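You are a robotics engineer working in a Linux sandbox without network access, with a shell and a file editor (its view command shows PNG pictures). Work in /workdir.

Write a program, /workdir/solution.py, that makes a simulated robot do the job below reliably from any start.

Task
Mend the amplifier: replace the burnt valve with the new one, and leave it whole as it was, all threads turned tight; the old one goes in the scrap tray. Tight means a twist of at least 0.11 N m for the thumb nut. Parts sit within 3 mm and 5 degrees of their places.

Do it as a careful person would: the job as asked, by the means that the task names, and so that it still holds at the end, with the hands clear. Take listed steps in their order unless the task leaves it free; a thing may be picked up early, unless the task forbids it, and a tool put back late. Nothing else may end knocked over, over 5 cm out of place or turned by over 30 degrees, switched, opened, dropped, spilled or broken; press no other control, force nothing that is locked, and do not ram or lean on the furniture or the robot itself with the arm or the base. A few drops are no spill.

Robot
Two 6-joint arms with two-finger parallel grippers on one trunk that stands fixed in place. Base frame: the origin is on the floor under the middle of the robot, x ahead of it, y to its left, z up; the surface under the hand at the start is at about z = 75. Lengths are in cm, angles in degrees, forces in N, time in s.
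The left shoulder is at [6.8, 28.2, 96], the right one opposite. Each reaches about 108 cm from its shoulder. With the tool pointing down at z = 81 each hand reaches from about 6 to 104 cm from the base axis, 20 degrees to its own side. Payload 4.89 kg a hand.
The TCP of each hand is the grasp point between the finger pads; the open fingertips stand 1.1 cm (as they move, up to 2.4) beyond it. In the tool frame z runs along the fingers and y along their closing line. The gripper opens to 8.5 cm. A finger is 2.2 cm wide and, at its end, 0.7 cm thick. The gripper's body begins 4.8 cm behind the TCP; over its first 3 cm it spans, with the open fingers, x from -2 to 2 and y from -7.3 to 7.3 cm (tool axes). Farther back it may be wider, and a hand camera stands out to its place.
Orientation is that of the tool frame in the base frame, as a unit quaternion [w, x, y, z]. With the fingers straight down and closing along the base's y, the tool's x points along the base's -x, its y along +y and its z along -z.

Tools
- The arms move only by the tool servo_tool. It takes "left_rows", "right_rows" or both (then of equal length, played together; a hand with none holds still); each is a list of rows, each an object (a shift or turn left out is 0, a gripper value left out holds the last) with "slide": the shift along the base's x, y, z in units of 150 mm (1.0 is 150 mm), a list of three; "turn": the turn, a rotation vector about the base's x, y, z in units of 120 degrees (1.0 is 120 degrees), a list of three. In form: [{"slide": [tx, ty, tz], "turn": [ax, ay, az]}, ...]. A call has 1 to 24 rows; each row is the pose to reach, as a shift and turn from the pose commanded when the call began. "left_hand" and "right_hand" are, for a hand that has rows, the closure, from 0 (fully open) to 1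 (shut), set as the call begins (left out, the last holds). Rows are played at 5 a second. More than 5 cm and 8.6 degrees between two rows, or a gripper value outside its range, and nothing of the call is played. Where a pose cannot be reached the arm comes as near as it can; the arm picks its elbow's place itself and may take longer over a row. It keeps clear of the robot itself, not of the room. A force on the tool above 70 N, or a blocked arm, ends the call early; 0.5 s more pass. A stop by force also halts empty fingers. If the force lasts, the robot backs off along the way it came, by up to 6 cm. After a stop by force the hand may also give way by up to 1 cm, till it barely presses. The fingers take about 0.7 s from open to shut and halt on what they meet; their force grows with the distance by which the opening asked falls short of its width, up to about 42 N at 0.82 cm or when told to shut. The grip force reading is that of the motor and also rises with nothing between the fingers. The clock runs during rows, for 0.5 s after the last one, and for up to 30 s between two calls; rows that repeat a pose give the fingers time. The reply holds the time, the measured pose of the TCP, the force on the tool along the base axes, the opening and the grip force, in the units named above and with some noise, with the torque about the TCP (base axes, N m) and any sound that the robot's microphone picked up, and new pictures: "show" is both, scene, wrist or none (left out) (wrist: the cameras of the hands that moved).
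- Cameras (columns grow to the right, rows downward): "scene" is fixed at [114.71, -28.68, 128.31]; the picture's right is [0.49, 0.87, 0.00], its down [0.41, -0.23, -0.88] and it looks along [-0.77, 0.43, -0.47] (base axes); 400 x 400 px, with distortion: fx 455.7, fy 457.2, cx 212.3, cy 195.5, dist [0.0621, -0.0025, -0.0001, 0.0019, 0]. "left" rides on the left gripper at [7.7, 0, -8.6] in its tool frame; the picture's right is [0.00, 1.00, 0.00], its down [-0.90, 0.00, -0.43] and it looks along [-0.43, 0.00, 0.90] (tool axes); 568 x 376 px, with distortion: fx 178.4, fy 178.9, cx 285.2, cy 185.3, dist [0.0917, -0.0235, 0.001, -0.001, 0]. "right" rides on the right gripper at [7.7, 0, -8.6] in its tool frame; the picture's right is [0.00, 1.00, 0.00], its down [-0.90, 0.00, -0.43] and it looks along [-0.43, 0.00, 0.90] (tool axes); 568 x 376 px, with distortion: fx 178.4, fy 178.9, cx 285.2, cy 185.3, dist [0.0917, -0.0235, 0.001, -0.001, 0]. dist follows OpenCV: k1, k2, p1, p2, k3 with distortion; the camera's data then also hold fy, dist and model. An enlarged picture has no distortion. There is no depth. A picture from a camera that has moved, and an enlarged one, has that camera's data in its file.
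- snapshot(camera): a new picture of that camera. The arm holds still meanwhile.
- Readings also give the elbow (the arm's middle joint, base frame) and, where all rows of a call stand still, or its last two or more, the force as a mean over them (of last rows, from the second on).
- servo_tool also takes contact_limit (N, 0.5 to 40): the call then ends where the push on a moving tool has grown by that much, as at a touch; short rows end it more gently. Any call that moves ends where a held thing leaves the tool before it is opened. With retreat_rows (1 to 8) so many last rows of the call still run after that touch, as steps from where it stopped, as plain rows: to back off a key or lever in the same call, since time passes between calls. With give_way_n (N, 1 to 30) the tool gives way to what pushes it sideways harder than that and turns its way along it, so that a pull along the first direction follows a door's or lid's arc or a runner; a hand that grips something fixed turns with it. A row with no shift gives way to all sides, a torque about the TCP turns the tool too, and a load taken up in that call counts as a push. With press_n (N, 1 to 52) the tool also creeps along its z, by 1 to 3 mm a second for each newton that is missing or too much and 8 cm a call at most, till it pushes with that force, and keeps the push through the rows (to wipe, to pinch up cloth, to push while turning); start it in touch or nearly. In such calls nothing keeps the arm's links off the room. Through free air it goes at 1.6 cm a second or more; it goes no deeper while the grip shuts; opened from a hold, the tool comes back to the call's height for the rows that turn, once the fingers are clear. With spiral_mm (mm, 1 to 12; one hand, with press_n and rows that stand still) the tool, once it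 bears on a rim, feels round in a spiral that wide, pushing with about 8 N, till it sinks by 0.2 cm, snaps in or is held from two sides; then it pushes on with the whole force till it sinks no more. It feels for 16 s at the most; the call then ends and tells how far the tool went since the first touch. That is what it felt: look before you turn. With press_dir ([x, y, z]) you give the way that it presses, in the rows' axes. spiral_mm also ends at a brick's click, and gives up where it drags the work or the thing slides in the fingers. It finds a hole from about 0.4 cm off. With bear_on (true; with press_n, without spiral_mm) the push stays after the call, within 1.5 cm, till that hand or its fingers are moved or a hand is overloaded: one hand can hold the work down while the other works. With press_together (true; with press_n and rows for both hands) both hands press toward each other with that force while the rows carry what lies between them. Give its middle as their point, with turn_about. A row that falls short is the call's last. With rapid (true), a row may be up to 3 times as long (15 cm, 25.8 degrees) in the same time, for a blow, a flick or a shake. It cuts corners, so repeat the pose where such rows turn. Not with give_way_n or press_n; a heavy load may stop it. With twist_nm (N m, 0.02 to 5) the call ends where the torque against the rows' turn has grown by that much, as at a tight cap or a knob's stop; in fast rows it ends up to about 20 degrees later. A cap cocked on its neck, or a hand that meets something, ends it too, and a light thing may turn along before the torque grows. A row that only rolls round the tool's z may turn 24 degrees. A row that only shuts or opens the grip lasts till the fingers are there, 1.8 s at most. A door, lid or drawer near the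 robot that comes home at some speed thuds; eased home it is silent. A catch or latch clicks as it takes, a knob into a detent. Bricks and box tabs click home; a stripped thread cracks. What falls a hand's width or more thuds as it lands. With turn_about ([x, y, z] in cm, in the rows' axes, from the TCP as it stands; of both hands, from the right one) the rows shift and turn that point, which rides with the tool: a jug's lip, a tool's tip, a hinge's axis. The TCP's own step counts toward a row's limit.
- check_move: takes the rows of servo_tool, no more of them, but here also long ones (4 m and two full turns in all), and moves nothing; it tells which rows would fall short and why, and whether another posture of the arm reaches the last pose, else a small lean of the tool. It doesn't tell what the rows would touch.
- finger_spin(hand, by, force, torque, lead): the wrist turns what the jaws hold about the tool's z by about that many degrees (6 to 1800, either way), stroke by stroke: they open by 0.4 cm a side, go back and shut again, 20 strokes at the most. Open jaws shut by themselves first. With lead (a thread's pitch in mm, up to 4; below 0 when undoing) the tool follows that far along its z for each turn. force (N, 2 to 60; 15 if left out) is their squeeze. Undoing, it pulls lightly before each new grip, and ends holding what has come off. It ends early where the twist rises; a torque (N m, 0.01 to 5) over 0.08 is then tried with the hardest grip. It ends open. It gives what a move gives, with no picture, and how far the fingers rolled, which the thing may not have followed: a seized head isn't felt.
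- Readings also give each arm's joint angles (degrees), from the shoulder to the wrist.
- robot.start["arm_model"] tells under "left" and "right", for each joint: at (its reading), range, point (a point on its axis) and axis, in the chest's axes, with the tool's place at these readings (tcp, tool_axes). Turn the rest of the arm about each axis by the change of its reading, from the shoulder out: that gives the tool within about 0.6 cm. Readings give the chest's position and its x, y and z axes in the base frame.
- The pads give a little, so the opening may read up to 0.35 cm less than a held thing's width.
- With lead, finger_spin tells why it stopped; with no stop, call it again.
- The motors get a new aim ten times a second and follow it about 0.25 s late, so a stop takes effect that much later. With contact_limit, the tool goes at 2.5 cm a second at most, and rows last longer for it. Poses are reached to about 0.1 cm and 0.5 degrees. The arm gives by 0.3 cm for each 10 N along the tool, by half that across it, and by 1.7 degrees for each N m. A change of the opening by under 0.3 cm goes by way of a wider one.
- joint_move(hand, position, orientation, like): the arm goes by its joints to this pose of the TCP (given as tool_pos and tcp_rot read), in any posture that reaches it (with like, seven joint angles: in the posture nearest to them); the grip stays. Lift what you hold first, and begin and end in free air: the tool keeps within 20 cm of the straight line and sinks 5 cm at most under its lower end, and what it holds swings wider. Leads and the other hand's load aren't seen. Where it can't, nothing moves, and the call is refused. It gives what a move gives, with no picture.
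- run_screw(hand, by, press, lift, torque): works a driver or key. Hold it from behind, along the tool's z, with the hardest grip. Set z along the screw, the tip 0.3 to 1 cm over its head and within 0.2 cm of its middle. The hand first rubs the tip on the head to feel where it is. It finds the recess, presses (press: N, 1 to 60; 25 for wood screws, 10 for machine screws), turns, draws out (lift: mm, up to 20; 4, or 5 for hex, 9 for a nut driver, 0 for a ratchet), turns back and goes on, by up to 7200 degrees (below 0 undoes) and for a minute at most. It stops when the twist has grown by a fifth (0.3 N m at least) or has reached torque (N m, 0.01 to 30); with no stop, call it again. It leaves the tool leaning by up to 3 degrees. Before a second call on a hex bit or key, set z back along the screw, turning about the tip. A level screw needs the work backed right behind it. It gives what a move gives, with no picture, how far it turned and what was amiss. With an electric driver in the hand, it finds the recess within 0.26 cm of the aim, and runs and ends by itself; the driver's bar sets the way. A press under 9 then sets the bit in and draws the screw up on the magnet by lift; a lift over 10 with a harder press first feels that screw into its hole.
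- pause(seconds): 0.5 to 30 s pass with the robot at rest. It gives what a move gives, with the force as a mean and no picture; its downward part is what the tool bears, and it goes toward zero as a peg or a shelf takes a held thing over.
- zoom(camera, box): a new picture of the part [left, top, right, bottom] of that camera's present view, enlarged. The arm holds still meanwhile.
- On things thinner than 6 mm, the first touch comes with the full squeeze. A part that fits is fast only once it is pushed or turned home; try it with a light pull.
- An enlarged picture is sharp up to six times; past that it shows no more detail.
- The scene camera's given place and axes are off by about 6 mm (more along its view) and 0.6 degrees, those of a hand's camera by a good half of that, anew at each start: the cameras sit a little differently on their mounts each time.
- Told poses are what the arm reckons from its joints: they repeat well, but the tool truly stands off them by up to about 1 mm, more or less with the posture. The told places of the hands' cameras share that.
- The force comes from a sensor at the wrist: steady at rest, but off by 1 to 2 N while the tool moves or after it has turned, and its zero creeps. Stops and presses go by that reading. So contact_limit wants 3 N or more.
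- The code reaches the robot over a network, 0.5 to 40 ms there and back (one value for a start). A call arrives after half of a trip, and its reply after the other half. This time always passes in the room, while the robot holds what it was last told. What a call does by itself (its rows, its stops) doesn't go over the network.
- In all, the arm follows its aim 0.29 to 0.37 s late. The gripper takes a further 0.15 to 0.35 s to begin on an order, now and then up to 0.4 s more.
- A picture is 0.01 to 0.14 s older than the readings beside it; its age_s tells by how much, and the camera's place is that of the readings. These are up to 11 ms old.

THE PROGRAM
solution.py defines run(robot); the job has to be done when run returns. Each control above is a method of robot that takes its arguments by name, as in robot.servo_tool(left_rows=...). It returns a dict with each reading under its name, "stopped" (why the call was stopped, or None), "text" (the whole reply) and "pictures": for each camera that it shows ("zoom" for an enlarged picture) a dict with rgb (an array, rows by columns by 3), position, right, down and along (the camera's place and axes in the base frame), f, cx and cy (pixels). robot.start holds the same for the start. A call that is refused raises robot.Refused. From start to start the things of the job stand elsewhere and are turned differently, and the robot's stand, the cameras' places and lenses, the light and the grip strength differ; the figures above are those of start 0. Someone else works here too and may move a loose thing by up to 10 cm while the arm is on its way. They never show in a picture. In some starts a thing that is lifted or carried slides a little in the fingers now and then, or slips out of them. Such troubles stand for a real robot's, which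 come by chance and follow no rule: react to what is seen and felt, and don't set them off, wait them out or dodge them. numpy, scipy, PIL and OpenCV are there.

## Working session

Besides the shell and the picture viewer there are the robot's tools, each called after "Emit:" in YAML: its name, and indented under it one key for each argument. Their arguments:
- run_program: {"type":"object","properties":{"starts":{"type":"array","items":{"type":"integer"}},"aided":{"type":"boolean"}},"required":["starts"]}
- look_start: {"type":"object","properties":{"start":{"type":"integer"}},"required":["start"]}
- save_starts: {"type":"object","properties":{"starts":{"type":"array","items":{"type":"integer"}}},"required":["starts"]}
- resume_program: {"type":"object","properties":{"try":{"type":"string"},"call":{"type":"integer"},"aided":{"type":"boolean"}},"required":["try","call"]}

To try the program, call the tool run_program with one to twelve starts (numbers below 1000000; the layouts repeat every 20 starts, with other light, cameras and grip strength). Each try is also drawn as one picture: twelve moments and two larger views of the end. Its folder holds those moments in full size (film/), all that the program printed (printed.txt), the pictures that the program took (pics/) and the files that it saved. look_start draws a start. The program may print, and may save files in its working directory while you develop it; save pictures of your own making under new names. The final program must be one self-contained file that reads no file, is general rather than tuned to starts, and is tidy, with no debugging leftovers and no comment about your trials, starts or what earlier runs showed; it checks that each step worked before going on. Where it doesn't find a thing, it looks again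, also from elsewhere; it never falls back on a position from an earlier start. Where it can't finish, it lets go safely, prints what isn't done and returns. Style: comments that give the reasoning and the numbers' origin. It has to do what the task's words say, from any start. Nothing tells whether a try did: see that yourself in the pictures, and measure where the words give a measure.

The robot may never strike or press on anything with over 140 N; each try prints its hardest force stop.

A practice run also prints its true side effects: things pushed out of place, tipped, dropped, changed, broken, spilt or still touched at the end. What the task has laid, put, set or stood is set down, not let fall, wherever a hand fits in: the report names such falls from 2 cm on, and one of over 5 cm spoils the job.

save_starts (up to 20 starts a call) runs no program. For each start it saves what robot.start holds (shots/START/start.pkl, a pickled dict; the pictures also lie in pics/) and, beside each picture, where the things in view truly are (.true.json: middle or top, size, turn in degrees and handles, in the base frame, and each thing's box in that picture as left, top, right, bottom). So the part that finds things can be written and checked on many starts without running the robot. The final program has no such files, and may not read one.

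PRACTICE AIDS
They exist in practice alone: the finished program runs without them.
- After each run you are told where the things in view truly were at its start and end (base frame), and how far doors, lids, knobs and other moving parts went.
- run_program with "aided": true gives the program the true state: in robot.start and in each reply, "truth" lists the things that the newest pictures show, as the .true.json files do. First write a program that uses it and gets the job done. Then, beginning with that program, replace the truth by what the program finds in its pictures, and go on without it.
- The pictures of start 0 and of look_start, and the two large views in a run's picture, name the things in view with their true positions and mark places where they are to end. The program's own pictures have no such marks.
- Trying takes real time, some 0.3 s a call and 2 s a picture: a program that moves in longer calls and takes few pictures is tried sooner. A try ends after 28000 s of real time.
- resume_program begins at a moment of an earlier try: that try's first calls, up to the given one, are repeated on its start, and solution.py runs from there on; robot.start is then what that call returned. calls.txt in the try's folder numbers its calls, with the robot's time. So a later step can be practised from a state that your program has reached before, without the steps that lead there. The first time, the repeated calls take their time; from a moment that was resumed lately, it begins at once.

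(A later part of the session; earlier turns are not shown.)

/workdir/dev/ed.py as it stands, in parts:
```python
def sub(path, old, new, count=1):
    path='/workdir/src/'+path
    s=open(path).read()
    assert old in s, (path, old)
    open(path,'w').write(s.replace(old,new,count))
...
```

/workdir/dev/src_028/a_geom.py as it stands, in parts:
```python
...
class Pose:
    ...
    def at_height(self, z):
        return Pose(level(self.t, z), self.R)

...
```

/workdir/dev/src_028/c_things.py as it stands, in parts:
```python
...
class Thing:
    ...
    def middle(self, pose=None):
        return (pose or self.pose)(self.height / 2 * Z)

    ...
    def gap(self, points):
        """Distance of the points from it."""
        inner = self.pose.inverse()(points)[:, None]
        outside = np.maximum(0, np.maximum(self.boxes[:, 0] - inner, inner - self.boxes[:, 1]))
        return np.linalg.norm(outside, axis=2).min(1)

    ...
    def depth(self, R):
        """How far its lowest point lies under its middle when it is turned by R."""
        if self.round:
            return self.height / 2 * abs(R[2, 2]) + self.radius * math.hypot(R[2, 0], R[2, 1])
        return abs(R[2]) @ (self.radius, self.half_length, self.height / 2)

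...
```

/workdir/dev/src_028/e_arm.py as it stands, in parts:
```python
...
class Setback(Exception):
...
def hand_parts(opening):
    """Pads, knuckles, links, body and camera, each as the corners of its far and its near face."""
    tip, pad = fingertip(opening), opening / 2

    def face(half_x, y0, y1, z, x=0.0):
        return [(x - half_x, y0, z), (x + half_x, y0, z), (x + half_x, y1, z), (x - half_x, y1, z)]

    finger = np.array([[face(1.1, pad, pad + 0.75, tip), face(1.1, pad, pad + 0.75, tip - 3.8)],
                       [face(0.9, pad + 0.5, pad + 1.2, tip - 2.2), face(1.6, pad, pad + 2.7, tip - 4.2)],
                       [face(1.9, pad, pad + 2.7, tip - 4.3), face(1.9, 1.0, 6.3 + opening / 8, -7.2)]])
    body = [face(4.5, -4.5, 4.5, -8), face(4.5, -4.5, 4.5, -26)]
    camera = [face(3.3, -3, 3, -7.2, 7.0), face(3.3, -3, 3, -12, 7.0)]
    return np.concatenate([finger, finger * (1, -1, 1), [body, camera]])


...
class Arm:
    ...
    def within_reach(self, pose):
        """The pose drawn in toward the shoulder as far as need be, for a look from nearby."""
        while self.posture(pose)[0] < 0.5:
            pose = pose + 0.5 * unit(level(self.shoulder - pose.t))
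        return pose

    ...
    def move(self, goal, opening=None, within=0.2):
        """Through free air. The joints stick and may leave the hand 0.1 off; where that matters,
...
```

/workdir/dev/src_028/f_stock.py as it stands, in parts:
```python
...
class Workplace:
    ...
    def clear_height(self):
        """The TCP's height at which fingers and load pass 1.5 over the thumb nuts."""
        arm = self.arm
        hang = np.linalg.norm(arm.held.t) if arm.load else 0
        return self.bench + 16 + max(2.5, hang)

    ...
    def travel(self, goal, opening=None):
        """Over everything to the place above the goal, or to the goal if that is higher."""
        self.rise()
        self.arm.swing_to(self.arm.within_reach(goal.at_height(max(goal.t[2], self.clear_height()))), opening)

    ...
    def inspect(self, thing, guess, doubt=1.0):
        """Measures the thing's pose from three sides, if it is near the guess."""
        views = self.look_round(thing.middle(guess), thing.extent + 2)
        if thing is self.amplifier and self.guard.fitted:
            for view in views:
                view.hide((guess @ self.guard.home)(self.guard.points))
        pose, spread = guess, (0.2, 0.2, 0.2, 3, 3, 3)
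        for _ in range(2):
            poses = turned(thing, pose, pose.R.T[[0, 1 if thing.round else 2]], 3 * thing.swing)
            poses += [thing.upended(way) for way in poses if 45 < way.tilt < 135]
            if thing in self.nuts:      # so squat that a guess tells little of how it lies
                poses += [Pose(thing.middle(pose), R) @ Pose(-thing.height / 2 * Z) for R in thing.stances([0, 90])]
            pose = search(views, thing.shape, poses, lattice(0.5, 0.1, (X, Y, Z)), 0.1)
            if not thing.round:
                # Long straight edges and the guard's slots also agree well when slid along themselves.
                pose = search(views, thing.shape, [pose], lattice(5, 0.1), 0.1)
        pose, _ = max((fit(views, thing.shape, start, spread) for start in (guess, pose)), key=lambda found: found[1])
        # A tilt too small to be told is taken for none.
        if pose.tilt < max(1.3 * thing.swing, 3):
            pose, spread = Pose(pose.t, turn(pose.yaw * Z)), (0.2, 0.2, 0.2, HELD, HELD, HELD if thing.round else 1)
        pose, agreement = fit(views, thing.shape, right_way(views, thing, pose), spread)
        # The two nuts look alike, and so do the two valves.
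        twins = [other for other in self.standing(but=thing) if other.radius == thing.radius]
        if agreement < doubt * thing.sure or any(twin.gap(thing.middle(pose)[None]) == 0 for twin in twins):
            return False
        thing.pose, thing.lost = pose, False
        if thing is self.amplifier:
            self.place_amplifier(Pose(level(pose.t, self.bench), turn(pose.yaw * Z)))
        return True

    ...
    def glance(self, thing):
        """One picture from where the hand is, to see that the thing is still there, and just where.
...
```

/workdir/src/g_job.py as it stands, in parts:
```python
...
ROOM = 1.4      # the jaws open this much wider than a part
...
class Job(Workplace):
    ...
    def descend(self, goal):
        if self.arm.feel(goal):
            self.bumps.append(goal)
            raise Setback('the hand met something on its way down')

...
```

```bash
cd /workdir; head -c 29000 src/g_job.py
```

```text
# ---------------------------------------------------------------- handling

ROOM = 1.4      # the jaws open this much wider than a part
SQUEEZE = 0.8   # and shut this much narrower, which gives about their full force
TOUCH = 5       # what a touch counts for in a risk; a near miss counts for up to 1
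STEEPEST = 60   # the hand's largest lean, camera up: there its wrist just clears the bench
PITCH = 0.08    # of the studs: a nut rises by 0.5 cm in the six and a quarter turns that free it
TIGHT = 0.17    # N m: half as much again as is asked; the pads slip from about 0.2 on
# Where guard or nut stands on a stud's end, it is tried at these shifts; they fit within about 0.12 cm.
FEEL_ROUND = [np.zeros(3), *ring(0.13, 6), *ring(0.27, 10)]


def slant_of(R):
    """The lean at which the hand holds a part upright that is turned by R in the tool frame."""
    return math.degrees(math.atan2(R[0, 2], -R[2, 2]))


def resting_lean(slant):
    """The lean at which such a part is set down: upright, or else as few quarter turns from it as can be."""
    return next(lean for lean in slant + np.array([0, -90, 90, -180, 180]) if -35 < lean < STEEPEST + 3)


class Job(Workplace):
    def __init__(self, robot):
        super().__init__(robot)
        self.bumps = []          # poses at which the hand met something unforeseen
        self.setbacks = 0        # in the present step

    def risk(self, hand, part, shut=False):
        """How much of the hand, and of the camera's line of sight, would touch something on its way down
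        to this pose, or come within 1 cm of it. Downward 0.2 cm is room enough, since that way is felt."""
        skin = hand_skin(0 if shut else 2 * part.radius + ROOM)
        points = hand(np.concatenate([skin, np.linspace(self.arm.camera.t, Z, 12)]))
        way = np.concatenate([points + height * Z for height in (0, 0.8, 3, 5.5, 8, 10.5)])
        gaps = [way[:, 2] - self.bench, *(thing.gap(way) for thing in self.standing(but=part))]
        gaps = np.clip(np.min(gaps, axis=0), 0, 1).reshape(6, -1)
        risk = TOUCH * np.sum(gaps.min(0) < 0.05) + np.sum((1 - gaps[1:].min(0)) ** 2)
        # The clutter's outline is rough, so it counts for less.
        risk += 0.1 * np.sum(np.maximum(0, 1 - self.clutter.query(points, distance_upper_bound=1)[0]) ** 2)
        return risk + 20 * sum(span(hand.t, bump.t) < 0.4 and angle(hand.R[:, 0], bump.R[:, 0]) < 10
                               for bump in self.bumps)

    def best(self, part, options, shut=False):
        """Each option is what speaks against it, a pose of the hand, and poses that are to follow.
        Gives the clearest that the arm reaches."""
        least, chosen = math.inf, None
        for cost, *hands in sorted(options, key=lambda option: option[0]):
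            if cost >= least:
                break
            if all(map(self.arm.reaches, hands)):
                cost += sum(self.risk(hand, part, shut) for hand in hands)
                least, chosen = min((least, chosen), (cost, hands[0]), key=lambda pair: pair[0])
        if not chosen:
            raise Failure(f'the arm does not reach where the {part.name} needs it')
        return chosen

    def descend(self, goal):
        if self.arm.feel(goal):
            self.bumps.append(goal)
            raise Setback('the hand met something on its way down')

    def usual(self, part, pose, hand):
        """The usual grip shuts from front to back, so that the fingers pass between the power valves.
        A nut that is to be screwed on needs most of the wrist's range for its first turn."""
        if part in self.nuts and not part.fitted:
            return self.arm.posture(hand)[1] > 140
        return angle(hand.R[:, 0], self.arm.sign * pose.R[:, 1]) < 7

    def grip(self, part, pose, R, slide=0.0):
        """The hand, turned by R, with its jaws round the part and their tips just over what it rests on."""
        height, beyond = part.hold
        hand = Pose(pose(height * Z) + slide * unit(level(R[:, 0])) - beyond * R[:, 2], R)
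        tips = hand(hand_parts(2 * part.radius)[0, 0])[:, 2].min()
        return hand + max(0, part.middle(pose)[2] - part.depth(pose.R) + 0.2 - tips) * Z

    def grips(self, part):
        """The ways to take the part: the jaws shut across its axis, and the hand may lean or slide aside
        to keep clear. Each time that the part would have to be set down again speaks against a grip."""
        pose, point = part.pose, part.pose(part.hold[0] * Z)
        leans, slides = ([0], [0]) if self.at_home(part) else (range(-30, 31, 15), (0, 0.5, -0.5, 2, -2, 4, -4, 8.8, -8.8))
        if not part.round:
            turns = [pose.R @ hand_at(point, yaw).R for yaw in (-90, 90)]
        else:
            yaws = heading(pose.R[:, 2]) + np.array([0, 180]) if fallen(pose) else pose.yaw + np.arange(0, 360, 15)
            turns = [hand_at(point, yaw, lean).R for yaw in yaws for lean in leans]
        for R in turns:
            slant = slant_of(R.T @ pose.R)
            stops = (abs(slant) > 6) + abs(slant - resting_lean(slant)) / 90
            for slide in slides:
                if part.gap(point + (slide + 0.5 * np.sign(slide)) * unit(level(R[:, 0]))[None]) == 0:
                    hand = self.grip(part, pose, R, slide)
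                    # A wrist near the middle of its range breaks ties.
                    habit = 0.3 * (not self.usual(part, pose, hand)) + abs(self.arm.posture(hand)[1]) / 1000
                    yield 2 * stops + math.sqrt(2 * abs(slide)) + habit, hand

    def draw_out(self, part):
        """Shut fingertips bear lightly on the part and draw it toward more room."""
        def room(way):
            points = np.concatenate([part.pose(part.points) + share * way + Z for share in (0.3, 0.6, 1)])
            gaps = [self.clutter.query(points)[0], *(thing.gap(points) for thing in self.standing(but=part))]
            return np.sqrt(np.clip(np.min(gaps, axis=0), 0, 6)).mean()
        way = max(ring(4.5, 16), key=room)
        tip = part.middle() + part.depth(part.pose.R) * Z
        hands = [hand_at(tip, yaw, lean) @ Pose(-fingertip(0) * Z) for yaw in range(0, 360, 15) for lean in (0, 15)]
        hand = self.best(part, [(hand.R[2, 2], hand, hand + way) for hand in hands], shut=True)
        self.travel(hand, 0)
        self.descend(hand + Z)
        self.arm.feel(hand - 0.5 * Z, pace=0.1)
        self.arm.wipe(way, 5)
        part.pose, part.lost = part.pose + way, True

    def make_room(self, part):
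        """A taller loose part beside it is cleared away; failing that, the part itself has to move."""
        for other in self.standing(but=part):
            if other.home and not other.fitted and other.height > part.height and other.gap(part.pose.t[None]) < 5:
                return self.persist(self.clear_away, other)
        self.draw_out(part)

    def reach_for(self, part):
        """Ends with the open jaws round the part. It is looked at from just above and again from
        there, since it may be moved while the hand is on its way."""
        arm, hand = self.arm, self.best(part, self.grips(part))
        if self.risk(hand, part) > TOUCH and not self.at_home(part):
            self.make_room(part)
            raise Setback(f'the jaws had no room round the {part.name}')
        grip = part.pose.inverse() @ hand
        above = (part.middle()[2] + part.depth(part.pose.R) + 3.6 - hand.t[2]) * Z
        self.travel(hand, 2 * part.radius + ROOM)
        self.descend(hand + above)
        self.glance(part)
        arm.move(part.pose @ grip + above)
        self.descend(part.pose @ grip)
        self.glance(part)
        self.descend(part.pose @ grip)

    def take(self, part):
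        """Ends with the part in the fingers, a little over where it was."""
        arm = self.arm
        if part.lost:
            part.fitted = False
            self.find(part)
        self.reach_for(part)
        if part in self.nuts and self.at_home(part):
            self.unscrew(part)
        else:
            arm.jaws(2 * part.radius - SQUEEZE)
        if abs(arm.opening - 2 * part.radius) > 0.4:
            part.lost = True
            raise Setback(f'the jaws did not shut on the {part.name}')
        held = arm.pose.inverse() @ part.pose
        # The jaws have centred the part between them.
        arm.load, arm.held, part.fitted = part, held - held(part.hold[0] * Z)[1] * Y, False
        # The valve leaves its socket at 10 N, the other parts with less.
        if arm.feel(arm.aim + 1.5 * Z, force=20):
            self.release()
            part.lost = True
            raise Setback(f'the {part.name} is stuck')

    def check_hold(self):
        """Sees how the load sits in the fingers. The camera looks along the plane in which it can slide
        and so judges that plane poorly; a slide straight down is believed if it explains the picture."""
        arm, part = self.arm, self.arm.load
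        if abs(self.slant()) > 20:
            return     # the camera may look along it; besides, such a load is only set down by feel
        views = [arm.look(part.middle(arm.pose @ arm.held), part.extent + 1.5, past_load=False)]
        hand, was = arm.pose, arm.pose @ arm.held
        pose = search(views, part.shape, [was], lattice(1.2, 0.03, [hand.R[:, 2]]), 0.05)
        arm.held, simple = fit(views, part.shape, hand.inverse() @ pose, (HELD / 10, 0.05, 0.3, HELD, HELD, HELD), hand)
        if simple < 0.6:
            pose = search(views, part.shape, turned(part, was, [hand.R[:, 1]], 20),
                          lattice(1.2, 0.06, hand.R.T[[0, 2]]), 0.06)
            held, agreement = fit(views, part.shape, hand.inverse() @ pose, (0.2, 0.05, 0.2, HELD, 2, HELD), hand)
            if agreement > simple + 0.1:
                arm.held = held

    def slant(self):
        return slant_of(self.arm.held.R)

    def fetch(self, part):
        """Ends with the part held upright and by its middle. One that has fallen over is stood up on the
        bench first, a quarter turn at a time."""
        for _ in range(5):
            if not self.arm.load:
                self.take(part)
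            self.check_hold()
            if abs(self.slant()) < 6 and abs(self.arm.held(part.hold[0] * Z)[0]) < 1:
                return
            self.park(part)
        raise Setback(f'the {part.name} would not stand up')

    def set_down(self, hand):
        """Lowers the load until it bears on what is under it, which should be about here, and lets go."""
        arm = self.arm
        arm.move(hand.at_height(arm.aim.t[2]))
        if arm.feel(hand + 0.9 * Z) or not arm.feel(hand - 1.2 * Z, pace=0.1):
            self.bumps.append(hand)
            raise Setback(f'the {arm.load.name} did not come down where it should')
        self.release()
        self.rise()

    def release(self):
        part = self.arm.let_go()
        self.arm.jaws(2 * part.radius + ROOM)

    def lowered(self, spots, merits, lean):
        """The hand's best pose with its load resting on one of the spots. A hand that leans far keeps its
        wrist on the robot's side, where the bench ends. A part that is laid needs room for the grip that
        will stand it up, with the camera down at its top end."""
        arm, part, options = self.arm, self.arm.load, []
        if part.round:
            yaws = range(135, 226, 15) if lean > 35 else range(0, 360, 15)
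            turns = [hand_at(Z, yaw, lean).R @ arm.held.R for yaw in yaws]
        else:
            turns = [self.amplifier.pose.R]
        for pose in map(part.resting, turns):
            hands = [pose @ arm.held.inverse()]
            if fallen(pose) and part is not self.burnt:
                hands.append(self.grip(part, pose, hand_at(Z, heading(pose.R[:, 2]) + 180, STEEPEST - 90).R))
            swing = angle(hands[0].R[:, 0], arm.aim.R[:, 0])
            options += [(swing / 200 - merit, *(hand + spot for hand in hands)) for spot, merit in zip(spots, merits)]
        return self.best(part, options)

    def park(self, part):
        """Sets the load down on the bench where there is most room, upright if the grip allows it."""
        arm, spots = self.arm, self.work_area(1.5)
        outline = np.linspace(-1, 1, 7)[:, None] * self.amplifier.pose.R[:, 1] * (part.half_length - part.radius)
        points = (spots[:, None] + outline).reshape(-1, 3)
        # The fifth nearest point of the clutter, since a stain on the mat may have left a few.
        gaps = [self.clutter.query(points, [5])[0][:, 0], self.inside(points)]
        gaps += [thing.gap(points) for thing in self.standing()]
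        gaps += [np.linalg.norm(points - level(bump.t, self.bench), axis=1) for bump in self.bumps]
        room = np.min(gaps, axis=0).reshape(len(spots), -1).min(1) - part.radius
        # Best is a place near the part's home and well within reach. The way past the amplifier is
        # to stay free, and only a nut may go to the narrow side.
        spare = np.array([arm.posture(hand_at(spot))[0] for spot in spots])
        aside = arm.sign * (spots - self.amplifier.pose.t)[:, 1]
        in_the_way = (abs(aside) if part in self.nuts else aside) < 15
        far = np.linalg.norm(spots - self.amplifier.pose(level(part.home.t)), axis=1)
        merits = np.minimum(room, 6) + np.minimum(spare, 10) / 3 - 3 * in_the_way - 0.08 * far
        hand = self.lowered(spots[room > 1], merits[room > 1], resting_lean(self.slant()))
        self.carry(hand)
        self.set_down(hand)
        part.pose = hand @ arm.held

    def clear_away(self, part):
        self.fetch(part)
        self.park(part)

    def discard(self, part):
        """Lays the valve in the tray: leaning far over, its foot is set down and the rest follows.
        Should it slip and fall in, it is laid there anew, unless the fingers cannot get at it."""
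        if self.setbacks > 2 and not self.arm.load and self.in_tray(part):
            return
        self.look_again(self.tray)
        arm, tray = self.arm, self.tray
        if not arm.load:
            self.take(part)
        self.check_hold()
        hand = self.lowered([tray.pose(0.4 * Z)], [0], min((self.slant() - 45) % 180 - 45, STEEPEST - 3))
        self.carry(hand)
        arm.move(hand.at_height(max(arm.aim.t[2], hand.t[2] + 4)))
        was = tray.pose.t
        self.glance(tray)
        self.set_down(hand + (tray.pose.t - was))
        part.lost = True
        if not self.in_tray(part):
            raise Setback(f'the {part.name} is not in the tray')

    def in_tray(self, part):
        if part.lost:
            self.find(part)
        return np.all(abs(self.tray.pose.inverse()(part.middle())) < (5.2, 3.95, 3.5))

    # ---- putting together

    def hand_home(self, part):
        """The hand's pose with the part at its home, turned as it was; before it is taken, in the usual grip."""
        arm, home = self.arm, self.amplifier.pose @ part.home
        held = arm.held if arm.load else hand_at(sum(part.hold) * Z, -90 * arm.sign).inverse()
        hands = [home @ Pose(R=turn(yaw * Z)) @ held.inverse() for yaw in range(0, 360, 15 if part.round else 360)]
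        return self.best(part, [(10 * (not self.usual(part, home, hand)), hand) for hand in hands])

    def line_up(self, part):
        """A fresh look at where the part has to go: a nut's stud, or the two posts."""
        amplifier, hand = self.amplifier, self.hand_home(part)
        if part in self.nuts:
            self.place_amplifier(amplifier.pose + self.sight(STUD, level(part.home.t, 13.5), hand, 2 * X))
        else:
            aside = 6, 6 * np.sign(hand.R[:, 1] @ (hand.t - self.arm.shoulder)), 0
            left, right = (self.sight(POST, way * STUD_AT + 12.5 * Z, hand, aside) for way in (1, -1))
            swing = math.degrees((right - left) @ amplifier.pose.R[:, 0] / (2 * STUD_AT[1]))
            self.place_amplifier(amplifier.pose.nudged(np.r_[(left + right) / 2, swing * Z]))

    def seat(self, part, rim, shifts, has_taken):
        """Brings the part to its home and lowers it. If it is off, it stops on a rim that much higher."""
        arm = self.arm
        self.line_up(part)
        self.fetch(part)
        home = self.hand_home(part) @ arm.held
        self.carry(home @ arm.held.inverse())
        self.check_hold()
        hand, arm.heard = home @ arm.held.inverse(), ''
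        for shift in shifts:
            over = hand + shift + (rim + 0.4) * Z
            arm.move(over.at_height(max(arm.aim.t[2], over.t[2])))
            if arm.feel(over) and arm.pose.t[2] > over.t[2] + 0.6:
                break
            arm.move(over.at_height(arm.aim.t[2]), within=0.04)
            arm.feel(hand + shift - 0.6 * Z, pace=0.1)
            if has_taken(arm.pose.t[2] - hand.t[2]):
                return self.release()
            arm.feel(arm.aim.at_height(over.t[2]), force=15)
        self.amplifier.lost = True
        raise Setback(f'the {part.name} did not go home')

    def confirm(self, part):
        """Checks that the part sits at its home as closely as the task asks. It was felt to go there,
        so a fainter sight of it will do."""
        home = self.amplifier.pose @ part.home
        self.rise()
        part.lost = True
        if not self.inspect(part, home, doubt=0.7):
            raise Setback(f'the {part.name} is not seen at its place')
        if np.linalg.norm(part.pose.t - home.t) > 0.3 or part.pose.tilt > 5:
            raise Setback(f'the {part.name} does not sit right')
        part.fitted = True

    def plug_in(self, part, rim, force):
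        """Valve and can are fast once they are heard to snap in."""
        def snaps(_):
            if 'snap' not in self.arm.heard:
                self.arm.press(force)
            return 'snap' in self.arm.heard
        self.seat(part, rim, FEEL_ROUND[:1], snaps)
        self.confirm(part)

    def put_guard_on(self):
        """The studs' ends stand 1.2 over its plate; it is on when it has sunk by half of that."""
        self.seat(self.guard, 1.2, FEEL_ROUND, lambda high: high < 0.6)
        self.confirm(self.guard)

    # ---- threads; a call of finger_spin lasts for a good two turns

    def unscrew(self, nut):
        """Three calls do it unless the pads slip. The hand rises by the lead even then, so it is
        set back each time to a height that suits the nut anywhere on its thread."""
        arm, start = self.arm, self.arm.aim
        for _ in range(8):
            arm.spin(by=-1800, force=60, lead=-10 * PITCH)
            if 'come off' in arm.stopped:
                nut.pose += (arm.pose.t[2] - start.t[2]) * Z
                return
            arm.move(Pose(start.t + 3 * PITCH * Z, arm.aim.R), within=0.06)
        nut.lost = True
        raise Setback(f'the {nut.name} does not come off')

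    def start_thread(self, high):
        """Turns the nut on about its own axis; it has taken if it then withstands a light pull. Its foot
        stands 0.45 high where it has slipped over the stud's end, and 0.8 where it has not."""
        arm = self.arm
        if high > 0.9:
            return False
        axis = ((arm.pose @ arm.held).t - arm.pose.t).tolist()
        arm.roll(-300, sink=0.05 + PITCH, turn_about=axis)
        if arm.feel(arm.aim + 0.6 * Z, pace=0.1):
            return True
        arm.roll(300, turn_about=axis)
        return False

    def tighten(self, nut):
        """Runs the nut down, then proves the twist with the hardest grip. Tells whether it is tight."""
        arm = self.arm
        hand = hand_at(self.amplifier.pose(nut.home.t) + sum(nut.hold) * Z)
        hand = hand_at(hand.t, -arm.posture(hand)[1])
        for _ in range(5):
            arm.move(hand + 3 * PITCH * Z, within=0.06)
            arm.spin(by=1800, force=15, torque=TIGHT, lead=10 * PITCH)
            if arm.stopped:
                break
        # A weak grip may slip before the first twist is reached; the second is still over what is asked.
        for twist in (TIGHT, TIGHT, 0.13):
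            arm.move(hand, within=0.06)
            arm.jaws(0)
            arm.roll(-45, pace=2.5, twist_nm=twist)
            tight = bool(arm.stopped)
            # The torque reads roughly in motion. The thread gains 0.013 N m a degree, so this makes sure.
            arm.roll(-10)
            arm.jaws(2 * nut.radius + ROOM)
            if tight:
                break
        return tight

    def screw_on(self, nut):
        self.seat(nut, 0.85, FEEL_ROUND, self.start_thread)
        if not self.tighten(nut):
            raise Setback(f'the {nut.name} does not come tight')
        self.confirm(nut)

    # ---- the whole

    def withdraw(self):
        """After a setback: straight up, with the load if it comes along freely."""
        arm = self.arm
        if arm.load and arm.feel(arm.aim + Z, force=15):
            arm.let_go().lost = True
        if not arm.load:
            arm.jaws(min(arm.opening + 1, 8.5))
        self.rise()

    def persist(self, step, *arguments):
        for self.setbacks in range(10):
            try:
                if self.setbacks:
                    self.withdraw()
                if self.amplifier.lost:
                    self.look_again(self.amplifier)
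                return step(*arguments)
            except Setback as setback:
                print(f'{setback}; trying again')
        raise Failure('too many setbacks')

    def give_up(self):
        """Puts down what is held, on a free place or else on whatever is under it, and clears the hand."""
        arm = self.arm
        try:
            self.withdraw()
            if arm.load:
                self.park(arm.load)
        except (Setback, Failure):
            if arm.load:
                arm.feel(arm.aim.at_height(self.bench))
                self.release()
        self.retire(arm)

    def steps(self):
        """Rims: the socket stands 0.5 over the seated valve's foot, its skirt 0.8 over the can's.
        Forces: the valve snaps in at 12 N and the can at 4."""
        return [('find the things', self.take_stock),
                *((f'take off the {part.name}', self.clear_away, part) for part in (*self.nuts, self.guard, self.can)),
                ('lay the burnt valve in the tray', self.discard, self.burnt),
                ('plug in the new valve', self.plug_in, self.valve, 0.5, 18),
                ('put the can back', self.plug_in, self.can, 0.8, 8),
                ('put the guard back', self.put_guard_on),
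                *((f'screw the {nut.name} tight', self.screw_on, nut) for nut in self.nuts),
                ('take the hand away', lambda: self.retire(self.arm))]


def run(robot):
    job = Job(robot)
    steps = job.steps()
    try:
        while steps:
            job.persist(*steps[0][1:])
            steps.pop(0)
        print('The amplifier is mended.')
    except (Failure, robot.Refused) as failure:
        print(f'Stopped: {failure}. Not done: {"; ".join(step[0] for step in steps)}.')
        with contextlib.suppress(Setback, robot.Refused):
            job.give_up()
```

```bash
cd /workdir; tail -c +29001 src/g_job.py
```

```text
(no output)
```

```bash
cd /workdir; cat dev/trace.py dev/x4.py dev/x7.py; cat dev/ev.sh; grep -n -i "stopped\|setback\|trying" runs/028_start136/printed.txt | head -40
```

```text
# ---- development only
import pickle, time as _time
class Logged:
    def __init__(self, robot):
        self._r, self.start, self.Refused = robot, robot.start, robot.Refused
        self._f = open('log.pkl', 'wb'); self.n = -1; self.clock = 0; self.truth = {}
        self._put('start', {}, robot.start)
    def _put(self, name, kw, r):
        self.n += 1; self.clock = r.get('clock', self.clock)
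        if r.get('truth'): self.truth = r['truth']
        d = dict(r)
        d['pictures'] = {c: {**p, 'rgb': cv2.imencode('.png', p['rgb'])[1]} for c, p in r.get('pictures', {}).items()}
        pickle.dump((name, '/'.join(_stack[-2:]), kw, d), self._f); self._f.flush()
        heard = [l for l in r['text'].split('\n') if 'heard' in l]
        if r['stopped'] or heard or name == 'finger_spin':
            s = 'right' if 'right_rows' in kw or kw.get('hand') == 'right' else 'left'
            _note(f"! {name} {(r['stopped'] or '')[:70]} {heard} pos {r[s + '_tool_pos']} F {r[s + '_wrist_force']} T {r[s + '_ft_torque'][2]} w {r[s + '_width']}")
    def __getattr__(self, name):
        fn = getattr(self._r, name)
        def call(**kw):
            r = fn(**kw); self._put(name, kw, r); return r
        return call
_stack = []; _R = []; _ev = []
def _note(s): print(f"{_R[0].n:4d} {_R[0].clock:6.1f} " + ' ' * len(_stack) + s, file=_ev[0], flush=True)
def _show(x):
    if isinstance(x, Pose): return f"[{x.t[0]:.2f} {x.t[1]:.2f} {x.t[2]:.2f} y{x.yaw:.1f} t{x.tilt:.1f}]"
    if isinstance(x, Thing): return x.name
    if isinstance(x, (float, np.floating)): return f"{x:.2f}"
    if isinstance(x, np.ndarray) and x.size < 7: return str(np.round(x, 2))
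    if isinstance(x, (bool, int, str, np.bool_)): return str(x)
    if isinstance(x, tuple): return ' '.join(map(_show, x))
    return ''
_TRUE = {'guard': 'valve guard', 'can': 'screening can', 'left nut': 'thumb nut', 'right nut': 'thumb nut'}
def _err(th, pose):
    ts = [t for t in _R[0].truth if t['name'] == _TRUE.get(th.name, th.name) and 'centre' in t]
    if not ts or pose is None: return ''
    mid = pose((2.85 if 'valve' in th.name else 6.95 if th.name == 'amplifier' else th.height / 2) * Z + (3 * X if th.name == 'amplifier' else 0))
    t = min(ts, key=lambda t: np.linalg.norm(mid - t['centre']))
    return f" ERR {th.name} {np.round(mid - t['centre'], 2)} tilt {pose.tilt:.1f}/{t.get('tilt')}"
def _wrap(owner, name):
    fn = getattr(owner, name)
    def wrapped(self, *a, **k):
        th = next((x for x in a if isinstance(x, Thing)), None)
        _note(f"{name} {_show(a)}"); _stack.append(name + (':' + th.name if th else ''))
        try: out = fn(self, *a, **k)
        except Exception as e:
            _stack.pop(); _note(f"{name} RAISED {e}"); raise
        _stack.pop()
        if name == 'check_hold': _note(f"= held {_show(self.arm.held)} slant {self.slant():.1f}" + _err(self.arm.load, self.arm.pose @ self.arm.held))
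        elif name in ('glance', 'inspect'): _note(f"= {_show(out)} {_show(th.pose)}" + _err(th, th.pose))
        elif _show(out): _note(f"= {_show(out)}")
        return out
    setattr(owner, name, wrapped)
for _n in 'calibrate find inspect glance sight survey retire carry'.split(): _wrap(Workplace, _n)
for _n in 'best take draw_out check_hold park discard seat confirm unscrew start_thread screw_on withdraw set_down tighten line_up'.split():
    if hasattr(Job, _n): _wrap(Job, _n)
_fit, _scan, _run = fit, scan, run
def fit(*a, **k):
    out = _fit(*a, **k)
    if not _stack or not _stack[-1].startswith('calibrate'): _note(f"fit {_show(out)}")
    return out
def scan(*a, **k):
    t = _time.process_time(); out = _scan(*a, **k); _note(f"scan {_time.process_time() - t:.1f}s {_show(tuple(out))}"); return out
def run(robot):
    _ev.append(open('events.txt', 'w')); _R.append(Logged(robot))
    (experiment if 'experiment' in globals() else _run)(_R[0])


# state at the start of each step, for resumed tries
def _pp(p): return p and (p.t, p.R)
def _up(p): return p and Pose(*p)
def _dump(job):
    things = {t.name: (_pp(t.pose), t.fitted, t.lost) for t in (job.amplifier, job.tray, *job.parts)}
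    arms = [(_pp(a.mount), a.load and a.load.name, _pp(a.held), _pp(a.aim), _pp(a.pose), a.opening) for a in job.arms]
    return dict(things=things, arms=arms, arm=job.arm and job.arms.index(job.arm), bench=job.bench,
                clutter=job.clutter and np.array(job.clutter.data), n=_R[0].n, centre=job.centre,
                first=[(cv2.imencode('.png', v.rgb)[1], v.f, v.centre, _pp(v.told), _pp(v.camera), cv2.imencode('.png', v.open)[1]) for v in job.first_views or []] if _count[0] == 1 else None)
def restore(run, step):
    """The job as it stood before that step of that run."""
    s = pickle.load(open(f'/workdir/runs/{run}/state_{step}.pkl', 'rb'))
    robot = _R[0]; now = robot.start
    start = pickle.load(open(f'/workdir/runs/{run}/log.pkl', 'rb'))[3]
    for p in start['pictures'].values(): p['rgb'] = cv2.imdecode(p['rgb'], -1)
    robot.start = start; job = Job(robot)
    names = {t.name: t for t in (job.amplifier, job.tray, *job.parts)}
    for k, (p, f, l) in s['things'].items(): names[k].pose, names[k].fitted, names[k].lost = _up(p), f, l
    for a, (m, load, held, aim, pose, op) in zip(job.arms, s['arms']):
        a.mount, a.load, a.held, a.aim, a.pose, a.opening = _up(m), load and names[load], _up(held), _up(aim), _up(pose), op
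    job.arm, job.bench, job.clutter = job.arms[s['arm']], s['bench'], cKDTree(s['clutter'])
    job.centre, job.first_views = s['centre'], []
    for rgb, f, c, told, cam, op in pickle.load(open(f'/workdir/runs/{run}/state_1.pkl', 'rb'))['first']:
        v = View(dict(rgb=cv2.imdecode(rgb, -1), f=f, cx=c[0], cy=c[1], position=told[0], right=told[1][:, 0], down=told[1][:, 1], along=told[1][:, 2]))
        v.camera, v.open = _up(cam), cv2.imdecode(op, -1); job.first_views.append(v)
    _count[0] = step
    return job
_persist, _count = Job.persist, [0]
def _new_persist(self, step, *a):
    if self.arm: pickle.dump(_dump(self), open(f'state_{_count[0]}.pkl', 'wb'))
    _note(f'STEP {_count[0]}'); _count[0] += 1
    return _persist(self, step, *a)
Job.persist = _new_persist


# drops parts on purpose, to practise the recoveries
CHANCE = {'burnt valve': .7, 'new valve': .7, 'can': .45, 'guard': .15, 'left nut': .2, 'right nut': .2}
def experiment(robot):
    import os, zlib
    rng = np.random.default_rng(zlib.crc32(robot.start['pictures']['scene']['rgb'].tobytes()) + SEED)
    if int(os.getcwd().split('start')[-1]) < 100: CHANCE.update(dict.fromkeys(CHANCE, 0))
    state = {'left': None, 'seen': set()}
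    play, take, persist = Arm.play, Job.take, Job.persist
    def new_persist(self, step, *a):
        th = next((x for x in a if isinstance(x, Thing)), None)
        state['left'] = rng.uniform(2, 36) if th and rng.random() < CHANCE[th.name] else None
        return persist(self, step, *a)
    def new_play(self, rows, opening=None, **o):
        if self.load and state['left'] is not None and 'turn_about' not in o:
            far = np.linalg.norm(np.array(rows)[:, :3], axis=1)
            if far[-1] > state['left']:
                k = int(np.argmax(far > state['left'])); state['left'] = None
                play(self, rows[:k + 1], opening, **o)
                _note(f'DROP {self.load.name} from {_show(self.pose @ self.held)}')
                w = 2 * self.load.radius
                play(self, [np.zeros(6)], w + 1)
                return play(self, [np.zeros(6)], w - 0.8)
            state['left'] -= far[-1]
        return play(self, rows, opening, **o)
    Arm.play, Job.persist = new_play, new_persist
    roll, jaws = Arm.roll, Arm.jaws
    def yaw(self, what):
        if _stack and _stack[-1].startswith('tighten'):
            pose = self.pose; self.look(pose(2 * Z), 3); self.pose = pose
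            ts = [t for t in robot.truth if t['name'] == 'thumb nut']
            if ts: _note(f"YAW {what} {min(ts, key=lambda t: span(t['centre'], pose.t))['yaw']}")
    def new_roll(self, degrees, *a, **o):
        yaw(self, f'before {degrees}'); roll(self, degrees, *a, **o)
        if degrees == -10: yaw(self, 'after')
    Arm.roll = new_roll
    _run(robot)
SEED = 0


# drops each part several times on purpose, to practise the recoveries
def experiment(robot):
    import os, zlib, traceback
    number = int(os.getcwd().split('start')[-1])
    rng = np.random.default_rng(number)
    state = {'left': None}
    play = Arm.play
    def new_play(self, rows, opening=None, **o):
        if self.load and state['left'] is not None and set(o) <= {'contact_limit'}:
            rows = np.array(rows); far = np.linalg.norm(rows[:, :3], axis=1)
            if far[-1] > state['left']:
                k = int(np.argmax(far > state['left'])); state0 = state['left']; state['left'] = None
                part = (state0 / far[-1]) * rows[-1] if k == 0 else rows[k - 1] + (rows[k] - rows[k - 1]) * (state0 - far[k - 1]) / (far[k] - far[k - 1])
                play(self, np.vstack([rows[:k], part]), opening, **o)
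                _note(f'DROP {self.load.name} from {_show(self.pose @ self.held)} uv {np.round(job.amplifier.pose.inverse()((self.pose @ self.held).t), 1)}')
                w = 2 * self.load.radius
                step = unit(level(rows[-1][:3])) * 0.5
                play(self, np.outer([1, 2, 3], np.r_[step, 0, 0, 0]), w + 1)
                return play(self, [np.zeros(6)], w - 0.8)
            state['left'] -= far[-1]
        return play(self, rows, opening, **o)
    Arm.play = new_play
    job = Job(robot)
    def over(part):
        job.fetch(part); hand = job.hand_home(part); job.carry(hand)
    def gym(part, times):
        for k in range(times):
            try:
                job.persist(over, part)
                state['left'] = rng.uniform(0, rng.choice([12, 25, 50]))
                job.persist(job.clear_away, part)
                _note(f'GYM {part.name} ' + ('ok' if state['left'] is None else 'no drop') + f' setbacks {job.setbacks}')
                state['left'] = None
            except Failure as e:
                _note(f'GYM {part.name} FAILED {e}'); state['left'] = None
                job.withdraw()
                if job.arm.load: job.arm.feel(job.arm.aim.at_height(75)); job.release()
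                part.lost = True
                return
    kind = number % 4
    job.persist(job.take_stock)
    for nut in job.nuts:
        job.persist(job.clear_away, nut)
        if kind == 0: gym(nut, 6)
    if kind == 0: return
    job.persist(job.clear_away, job.guard)
    if kind == 1:
        gym(job.guard, 8)
        return
    job.persist(job.clear_away, job.can)
    if kind == 2: gym(job.can, 6)
    job.persist(job.discard, job.burnt)
    gym(job.valve, 3 if kind == 2 else 8)
#!/bin/sh
# ev.sh run from to [exclude-regex]
awk -v a=$2 -v b=$3 '$1>=a && $1<=b' /workdir/runs/$1/events.txt | sed 's/servo_tool stopped in row//; s/(left hand): the force on the tool changed by as m[uch]*//; s/  */ /g' | grep -v -E "${4:-^$}" | cut -c1-170
1:the left nut slipped out of the fingers; trying again
2:the left nut slipped out of the fingers; trying again
3:the left nut slipped out of the fingers; trying again
4:the left nut slipped out of the fingers; trying again
5:the left nut slipped out of the fingers; trying again
6:the left nut slipped out of the fingers; trying again
7:the left nut slipped out of the fingers; trying again
8:the hand met something on its way down; trying again
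9:the left nut slipped out of the fingers; trying again
10:the left nut slipped out of the fingers; trying again
11:the right nut slipped out of the fingers; trying again
12:the right nut slipped out of the fingers; trying again
13:the hand met something on its way down; trying again
14:the hand met something on its way down; trying again
15:the hand met something on its way down; trying again
16:the hand met something on its way down; trying again
17:the jaws had no room round the right nut; trying again
18:the hand met something on its way down; trying again
19:the hand met something on its way down; trying again
20:the jaws had no room round the right nut; trying again
21:the jaws had no room round the right nut; trying again
```

```bash
cd /workdir; grep -n "DROP\|GYM" runs/028_start136/events.txt | tail -5; L=$(grep -n "DROP right" runs/028_start136/events.txt | tail -1 | cut -d: -f1); tail -n +$L runs/028_start136/events.txt | grep -v " fit \|scan" | sed 's/  */ /g' | cut -c1-190 | head -90
```

```text
539: 675 1417.6 GYM left nut ok setbacks 1
587: 721 1683.0   DROP right nut from [69.50 -12.95 77.85 y-0.1 t0.2] uv [ -6.5 -16.    2.8]
616: 758 1734.9 GYM right nut ok setbacks 1
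641: 777 1770.2   DROP right nut from [76.05 -12.50 89.76 y0.0 t0.2] uv [  0.1 -15.5  14.7]
754: 889 1969.2 GYM right nut FAILED too many setbacks
 777 1770.2 DROP right nut from [76.05 -12.50 89.76 y0.0 t0.2] uv [ 0.1 -15.5 14.7]
 778 1771.8 ! servo_tool ['heard: thud'] pos [75.94, -12.46, 92.29] F [0.6, 0.3, 0.5] T 0.0 w 3.15
 779 1773.0 carry RAISED the right nut slipped out of the fingers
 779 1773.0 park RAISED the right nut slipped out of the fingers
 779 1773.0 withdraw 
 781 1775.4 take right nut
 781 1775.4 find right nut
 790 1786.1 inspect right nut [76.26 -8.83 75.03 y0.0 t0.0]
 798 1795.3 = True [76.19 -8.78 76.56 y-174.0 t180.0] ERR right nut [-0.01 0.02 0.12] tilt 180.0/180
 798 1795.3 best right nut 
 798 1795.3 = [76.29 -9.75 77.85 y-84.0 t165.0]
 800 1801.5 ! servo_tool stopped in row 9 (left hand): the force on the tool changed by as much [] pos [74.54, -8.42, 90.05] F [-0.2, -1.1, 0.6] T -0.02 w 3.57
 800 1801.5 take RAISED the hand met something on its way down
 800 1801.5 withdraw 
 802 1803.9 take right nut
 802 1803.9 best right nut 
 802 1803.9 = [76.04 -9.75 77.85 y-99.0 t165.0]
 805 1813.3 glance right nut
 806 1813.3 = [76.20 -8.78 76.56 y-174.0 t180.0] ERR right nut [-0. 0.02 0.12] tilt 180.0/180
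 808 1816.2 ! servo_tool stopped in row 5 (left hand): the force on the tool changed by as much [] pos [76.03, -9.71, 78.56] F [-0.2, -0.9, 1.8] T 0.02 w 3.57
 808 1816.2 take RAISED the hand met something on its way down
 808 1816.2 withdraw 
 810 1819.8 take right nut
 810 1819.8 best right nut 
 810 1819.8 = [76.25 -9.26 77.85 y-84.0 t165.0]
 810 1819.8 draw_out right nut
 810 1819.8 best right nut 
 810 1819.8 = [76.20 -9.39 78.85 y90.0 t165.0]
 813 1829.0 ! servo_tool stopped in row 9 (left hand): the force on the tool changed by as much ['heard: pop'] pos [74.96, -8.55, 89.97] F [0.4, -1.1, -0.3] T 0.03 w 0.0
 813 1829.0 draw_out RAISED the hand met something on its way down
 813 1829.0 take RAISED the hand met something on its way down
 813 1829.0 withdraw 
 815 1831.6 take right nut
 815 1831.6 best right nut 
 815 1831.6 = [76.25 -9.26 77.85 y-84.0 t165.0]
 815 1831.6 draw_out right nut
 815 1831.6 best right nut 
 815 1831.6 = [76.20 -9.39 78.85 y90.0 t165.0]
 817 1837.3 ! servo_tool stopped in row 10 (left hand): the force on the tool changed by as muc [] pos [74.98, -8.56, 89.97] F [0.4, -1.7, -1.3] T 0.02 w 0.0
 817 1837.3 draw_out RAISED the hand met something on its way down
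 817 1837.3 take RAISED the hand met something on its way down
 817 1837.3 withdraw 
 819 1839.7 take right nut
 819 1839.7 best right nut 
 819 1839.7 = [76.25 -9.26 77.85 y-84.0 t165.0]
 819 1839.7 draw_out right nut
 819 1839.7 best right nut 
 819 1839.7 = [76.04 -9.37 78.85 y75.0 t165.0]
 823 1852.5 ! servo_tool stopped in row 11 (left hand): the force on the tool changed by as muc [] pos [76.04, -9.4, 79.07] F [-0.5, -0.6, 2.0] T 0.0 w 0.0
 824 1855.9 take RAISED the jaws had no room round the right nut
 824 1855.9 withdraw 
 827 1861.1 take right nut
 827 1861.1 find right nut
 835 1871.4 inspect right nut [75.64 -8.40 75.03 y0.0 t0.0]
 843 1880.7 = True [76.03 -8.12 76.54 y-175.2 t180.0] ERR right nut [ 0.03 -0.02 0.1 ] tilt 180.0/180
 843 1880.7 best right nut 
 843 1880.7 = [76.11 -9.10 77.84 y-85.2 t165.0]
 843 1880.7 draw_out right nut
 843 1880.7 best right nut 
 843 1880.7 = [76.03 -8.74 78.84 y90.0 t165.0]
 846 1888.8 ! servo_tool stopped in row 9 (left hand): the force on the tool changed by as much [] pos [75.15, -8.08, 90.16] F [-0.9, -0.9, 2.2] T -0.01 w 0.0
 846 1888.8 draw_out RAISED the hand met something on its way down
 846 1888.8 take RAISED the hand met something on its way down
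 846 1888.8 withdraw 
 848 1891.4 take right nut
 848 1891.4 best right nut 
 848 1891.4 = [76.11 -9.10 77.84 y-85.2 t165.0]
 848 1891.4 draw_out right nut
 848 1891.4 best right nut 
 848 1891.4 = [76.03 -8.74 78.84 y90.0 t165.0]
 850 1896.5 ! servo_tool stopped in row 9 (left hand): the force on the tool changed by as much [] pos [75.17, -8.09, 90.18] F [-0.6, -0.2, 1.1] T 0.01 w 0.0
 850 1896.5 draw_out RAISED the hand met something on its way down
 850 1896.5 take RAISED the hand met something on its way down
 850 1896.5 withdraw 
 852 1898.9 take right nut
 852 1898.9 best right nut 
 852 1898.9 = [76.11 -9.10 77.84 y-85.2 t165.0]
 852 1898.9 draw_out right nut
 852 1898.9 best right nut 
 852 1898.9 = [75.87 -8.72 78.84 y75.0 t165.0]
 856 1911.9 ! servo_tool stopped in row 12 (left hand): the force on the tool changed by as muc [] pos [75.86, -8.79, 79.08] F [0.2, -0.1, 0.7] T 0.01 w 0.0
 857 1915.3 take RAISED the jaws had no room round the right nut
 857 1915.3 withdraw 
 859 1918.9 take right nut
 859 1918.9 find right nut
 867 1929.1 inspect right nut [75.84 -8.31 75.03 y0.0 t0.0]
 875 1938.4 = False [72.84 -11.31 76.54 y-175.2 t180.0] ERR right nut [-3.16 -3.21 0.1 ] tilt 180.0/180
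 875 1938.4 inspect right nut [75.72 -8.45 75.31 y48.0 t15.0]
 883 1948.4 = True [76.03 -8.13 76.53 y-124.3 t180.0] ERR right nut [ 0.03 -0.03 0.09] tilt 180.0/180
 883 1948.4 best right nut 
```

```bash
cd /workdir; cat > /tmp/e1.py <<'EOF'
from ed import *
sub('e_arm.py', "body = [face(4.5, -4.5, 4.5, -8), face(4.5, -4.5, 4.5, -26)]", "body = [face(5.4, -4.5, 4.5, -8), face(5.4, -4.5, 4.5, -26)]")
sub('g_job.py', """        way = np.concatenate([points + height * Z for height in (0, 0.8, 3, 5.5, 8, 10.5)])
""", """        # Near the end of the arm's reach that way is not upright.
        up = self.arm.within_reach(hand.at_height(self.clear_height())).t - hand.t
        way = np.concatenate([points + height * up / up[2] for height in (0, 0.8, 3, 5.5, 8, 10.5)])
""")
sub('g_job.py', """        self.travel(hand, 2 * part.radius + ROOM)
        self.descend(hand + above)
        self.glance(part)
        arm.move(part.pose @ grip + above)
        self.descend(part.pose @ grip)
        self.glance(part)
        self.descend(part.pose @ grip)
""", """        self.bumps.append(hand)      # should anything fail, the next try takes another grip
        self.travel(hand, 2 * part.radius + ROOM)
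        self.descend(hand + above)
        self.glance(part)
        arm.move(part.pose @ grip + above)
        self.descend(part.pose @ grip)
        self.glance(part)
        self.descend(part.pose @ grip)
        self.bumps.pop()
""")
sub('f_stock.py', """        if agreement < doubt * thing.sure or any(twin.gap(thing.middle(pose)[None]) == 0 for twin in twins):
            return False
""", """        if agreement < doubt * thing.sure or any(twin.gap(thing.middle(pose)[None]) == 0 for twin in twins):
            return False
        if thing.middle(pose)[2] - thing.depth(pose.R) < self.bench - 0.6:
            return False     # nothing lies in the bench
""")
EOF
PYTHONPATH=dev:$PYTHONPATH python /tmp/e1.py; awk 'length > 120 {print FILENAME": "FNR": "length}' src/*.py; cd dev; time python t33.py 022_start21 022_start26 022_start37 022_start24 2>&1 | tail -50
```

```text
src/g_job.py: 83: 123
    park 0.16s
  left nut     0.7s calls 5 len 13 mean h 10.8 wrist -78->-89 [-89 -78] spare 28.1 at [-5. 20.  3.]
    grip 0.01s slant -0 usual True risk 0.00 held [ 0.  -0.   2.6]
    park 0.16s
  right nut    0.7s calls 6 len 14 mean h 10.8 wrist -63->-40 [-63 -40] spare 15.4 at [ -6. -16.   3.]
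    grip 0.01s slant 0 usual True risk 0.00 held [-0.  -0.   2.4]
    park 0.13s
  guard        1.1s calls 6 len 43 mean h 8.2 wrist -70->-107 [-107 -70] spare 24.4 at [-1. 36.  2.]
    grip 0.01s slant -0 usual True risk 0.00 held [ 0. -0.  7.]
    park 0.14s
  can          0.8s calls 6 len 39 mean h 8.6 wrist -70->-100 [-100 -70] spare 18.5 at [ 8. 32.  7.]
    grip 0.01s slant -0 usual True risk 0.00 held [ 0.   -0.    5.35]
  burnt valve  0.8s calls 7 len 31 mean h 6.3 wrist -70->-82 [-113 -68] spare 10.5 at [  2. -22.   4.]
    grip 0.07s slant 0 usual True risk 0.00 held [-0.    0.    5.35]
  new valve    0.8s calls 4 len 14 mean h 4.6 wrist -57->-70 [-70 -59] spare 26.3 at [ 0. -0. 10.]
    grip 0.06s slant 0 usual True risk 0.00 held [ 0. -0.  7.]
  can          0.8s calls 5 len 37 mean h 9.0 wrist -100->-70 [-99 -70] spare 18.5 at [-0.  0. 11.]
    grip 0.01s slant -0 usual True risk 0.00 held [-0.   0.   2.4]
  guard        1.1s calls 6 len 47 mean h 7.5 wrist -107->-70 [-107 -67] spare 24.4 at [ 0.  0. 14.]
    grip 0.08s slant 0 usual True risk 0.00 held [-0.   0.   2.6]
   sighted at other turn 15.000000000000757
  left nut     0.5s calls 4 len 13 mean h 11.1 wrist 151->162 [151 162] spare 28.1 at [-0.  8. 16.]
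    grip 0.08s slant 0 usual True risk 0.00 held [-0.   0.   2.6]
  right nut    0.7s calls 4 len 14 mean h 10.4 wrist 155->147 [147 155] spare 15.4 at [-0. -9. 16.]
022_start24
    grip 0.01s slant -0 usual True risk 0.00 held [ 0.  -0.   2.6]
    park 0.16s
  left nut     0.7s calls 5 len 13 mean h 10.7 wrist -82->-95 [-95 -82] spare 29.9 at [-5. 20.  3.]
    grip 0.01s slant -0 usual True risk 0.00 held [ 0.  -0.   2.6]
    park 0.15s
  right nut    0.7s calls 6 len 20 mean h 8.7 wrist -67->-52 [-67 -52] spare 18.3 at [ -7. -26.   3.]
    grip 0.01s slant -0 usual True risk 0.00 held [0.  0.  2.4]
    park 0.12s
  guard        1.2s calls 5 len 58 mean h 8.1 wrist -74->-115 [-115 -72] spare 26.7 at [ 6. 42.  2.]
    grip 0.01s slant -0 usual True risk 0.00 held [ 0. -0.  7.]
    park 0.47s
  can          0.9s calls 6 len 40 mean h 5.0 wrist -74->-112 [-112 -74] spare 25.7 at [-5. 35.  7.]
    grip 0.01s slant -0 usual True risk 0.00 held [ 0.   -0.    5.35]
  burnt valve  0.8s calls 7 len 26 mean h 5.4 wrist -74->-86 [-118 -72] spare 19.4 at [ -2. -19.   4.]
    grip 0.07s slant -0 usual True risk 0.00 held [0.   0.   5.35]
  new valve    0.8s calls 6 len 38 mean h 3.9 wrist -96->-74 [-99 -72] spare 28.8 at [ 0.  0. 10.]
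    grip 0.07s slant 0 usual True risk 0.00 held [ 0. -0.  7.]
  can          0.8s calls 5 len 41 mean h 5.0 wrist -112->-74 [-111 -72] spare 26.6 at [-0.  0. 11.]
    grip 0.01s slant -0 usual True risk 0.00 held [ 0.  -0.   2.4]
  guard        1.1s calls 5 len 52 mean h 7.8 wrist -115->-74 [-115 -74] spare 26.7 at [ 0. -0. 14.]
    grip 0.08s slant 0 usual True risk 0.00 held [-0.   0.   2.6]
   sighted at other turn 15.00000000000137
  left nut     0.7s calls 4 len 13 mean h 11.0 wrist 145->158 [145 158] spare 29.9 at [-0.  9. 16.]
    grip 0.07s slant 0 usual True risk 0.00 held [-0.   0.   2.6]
  right nut    0.7s calls 5 len 20 mean h 10.0 wrist 143->143 [134 149] spare 17.9 at [-0. -9. 16.]
real	1m21.691s
user	1m19.929s
sys	0m2.334s
```

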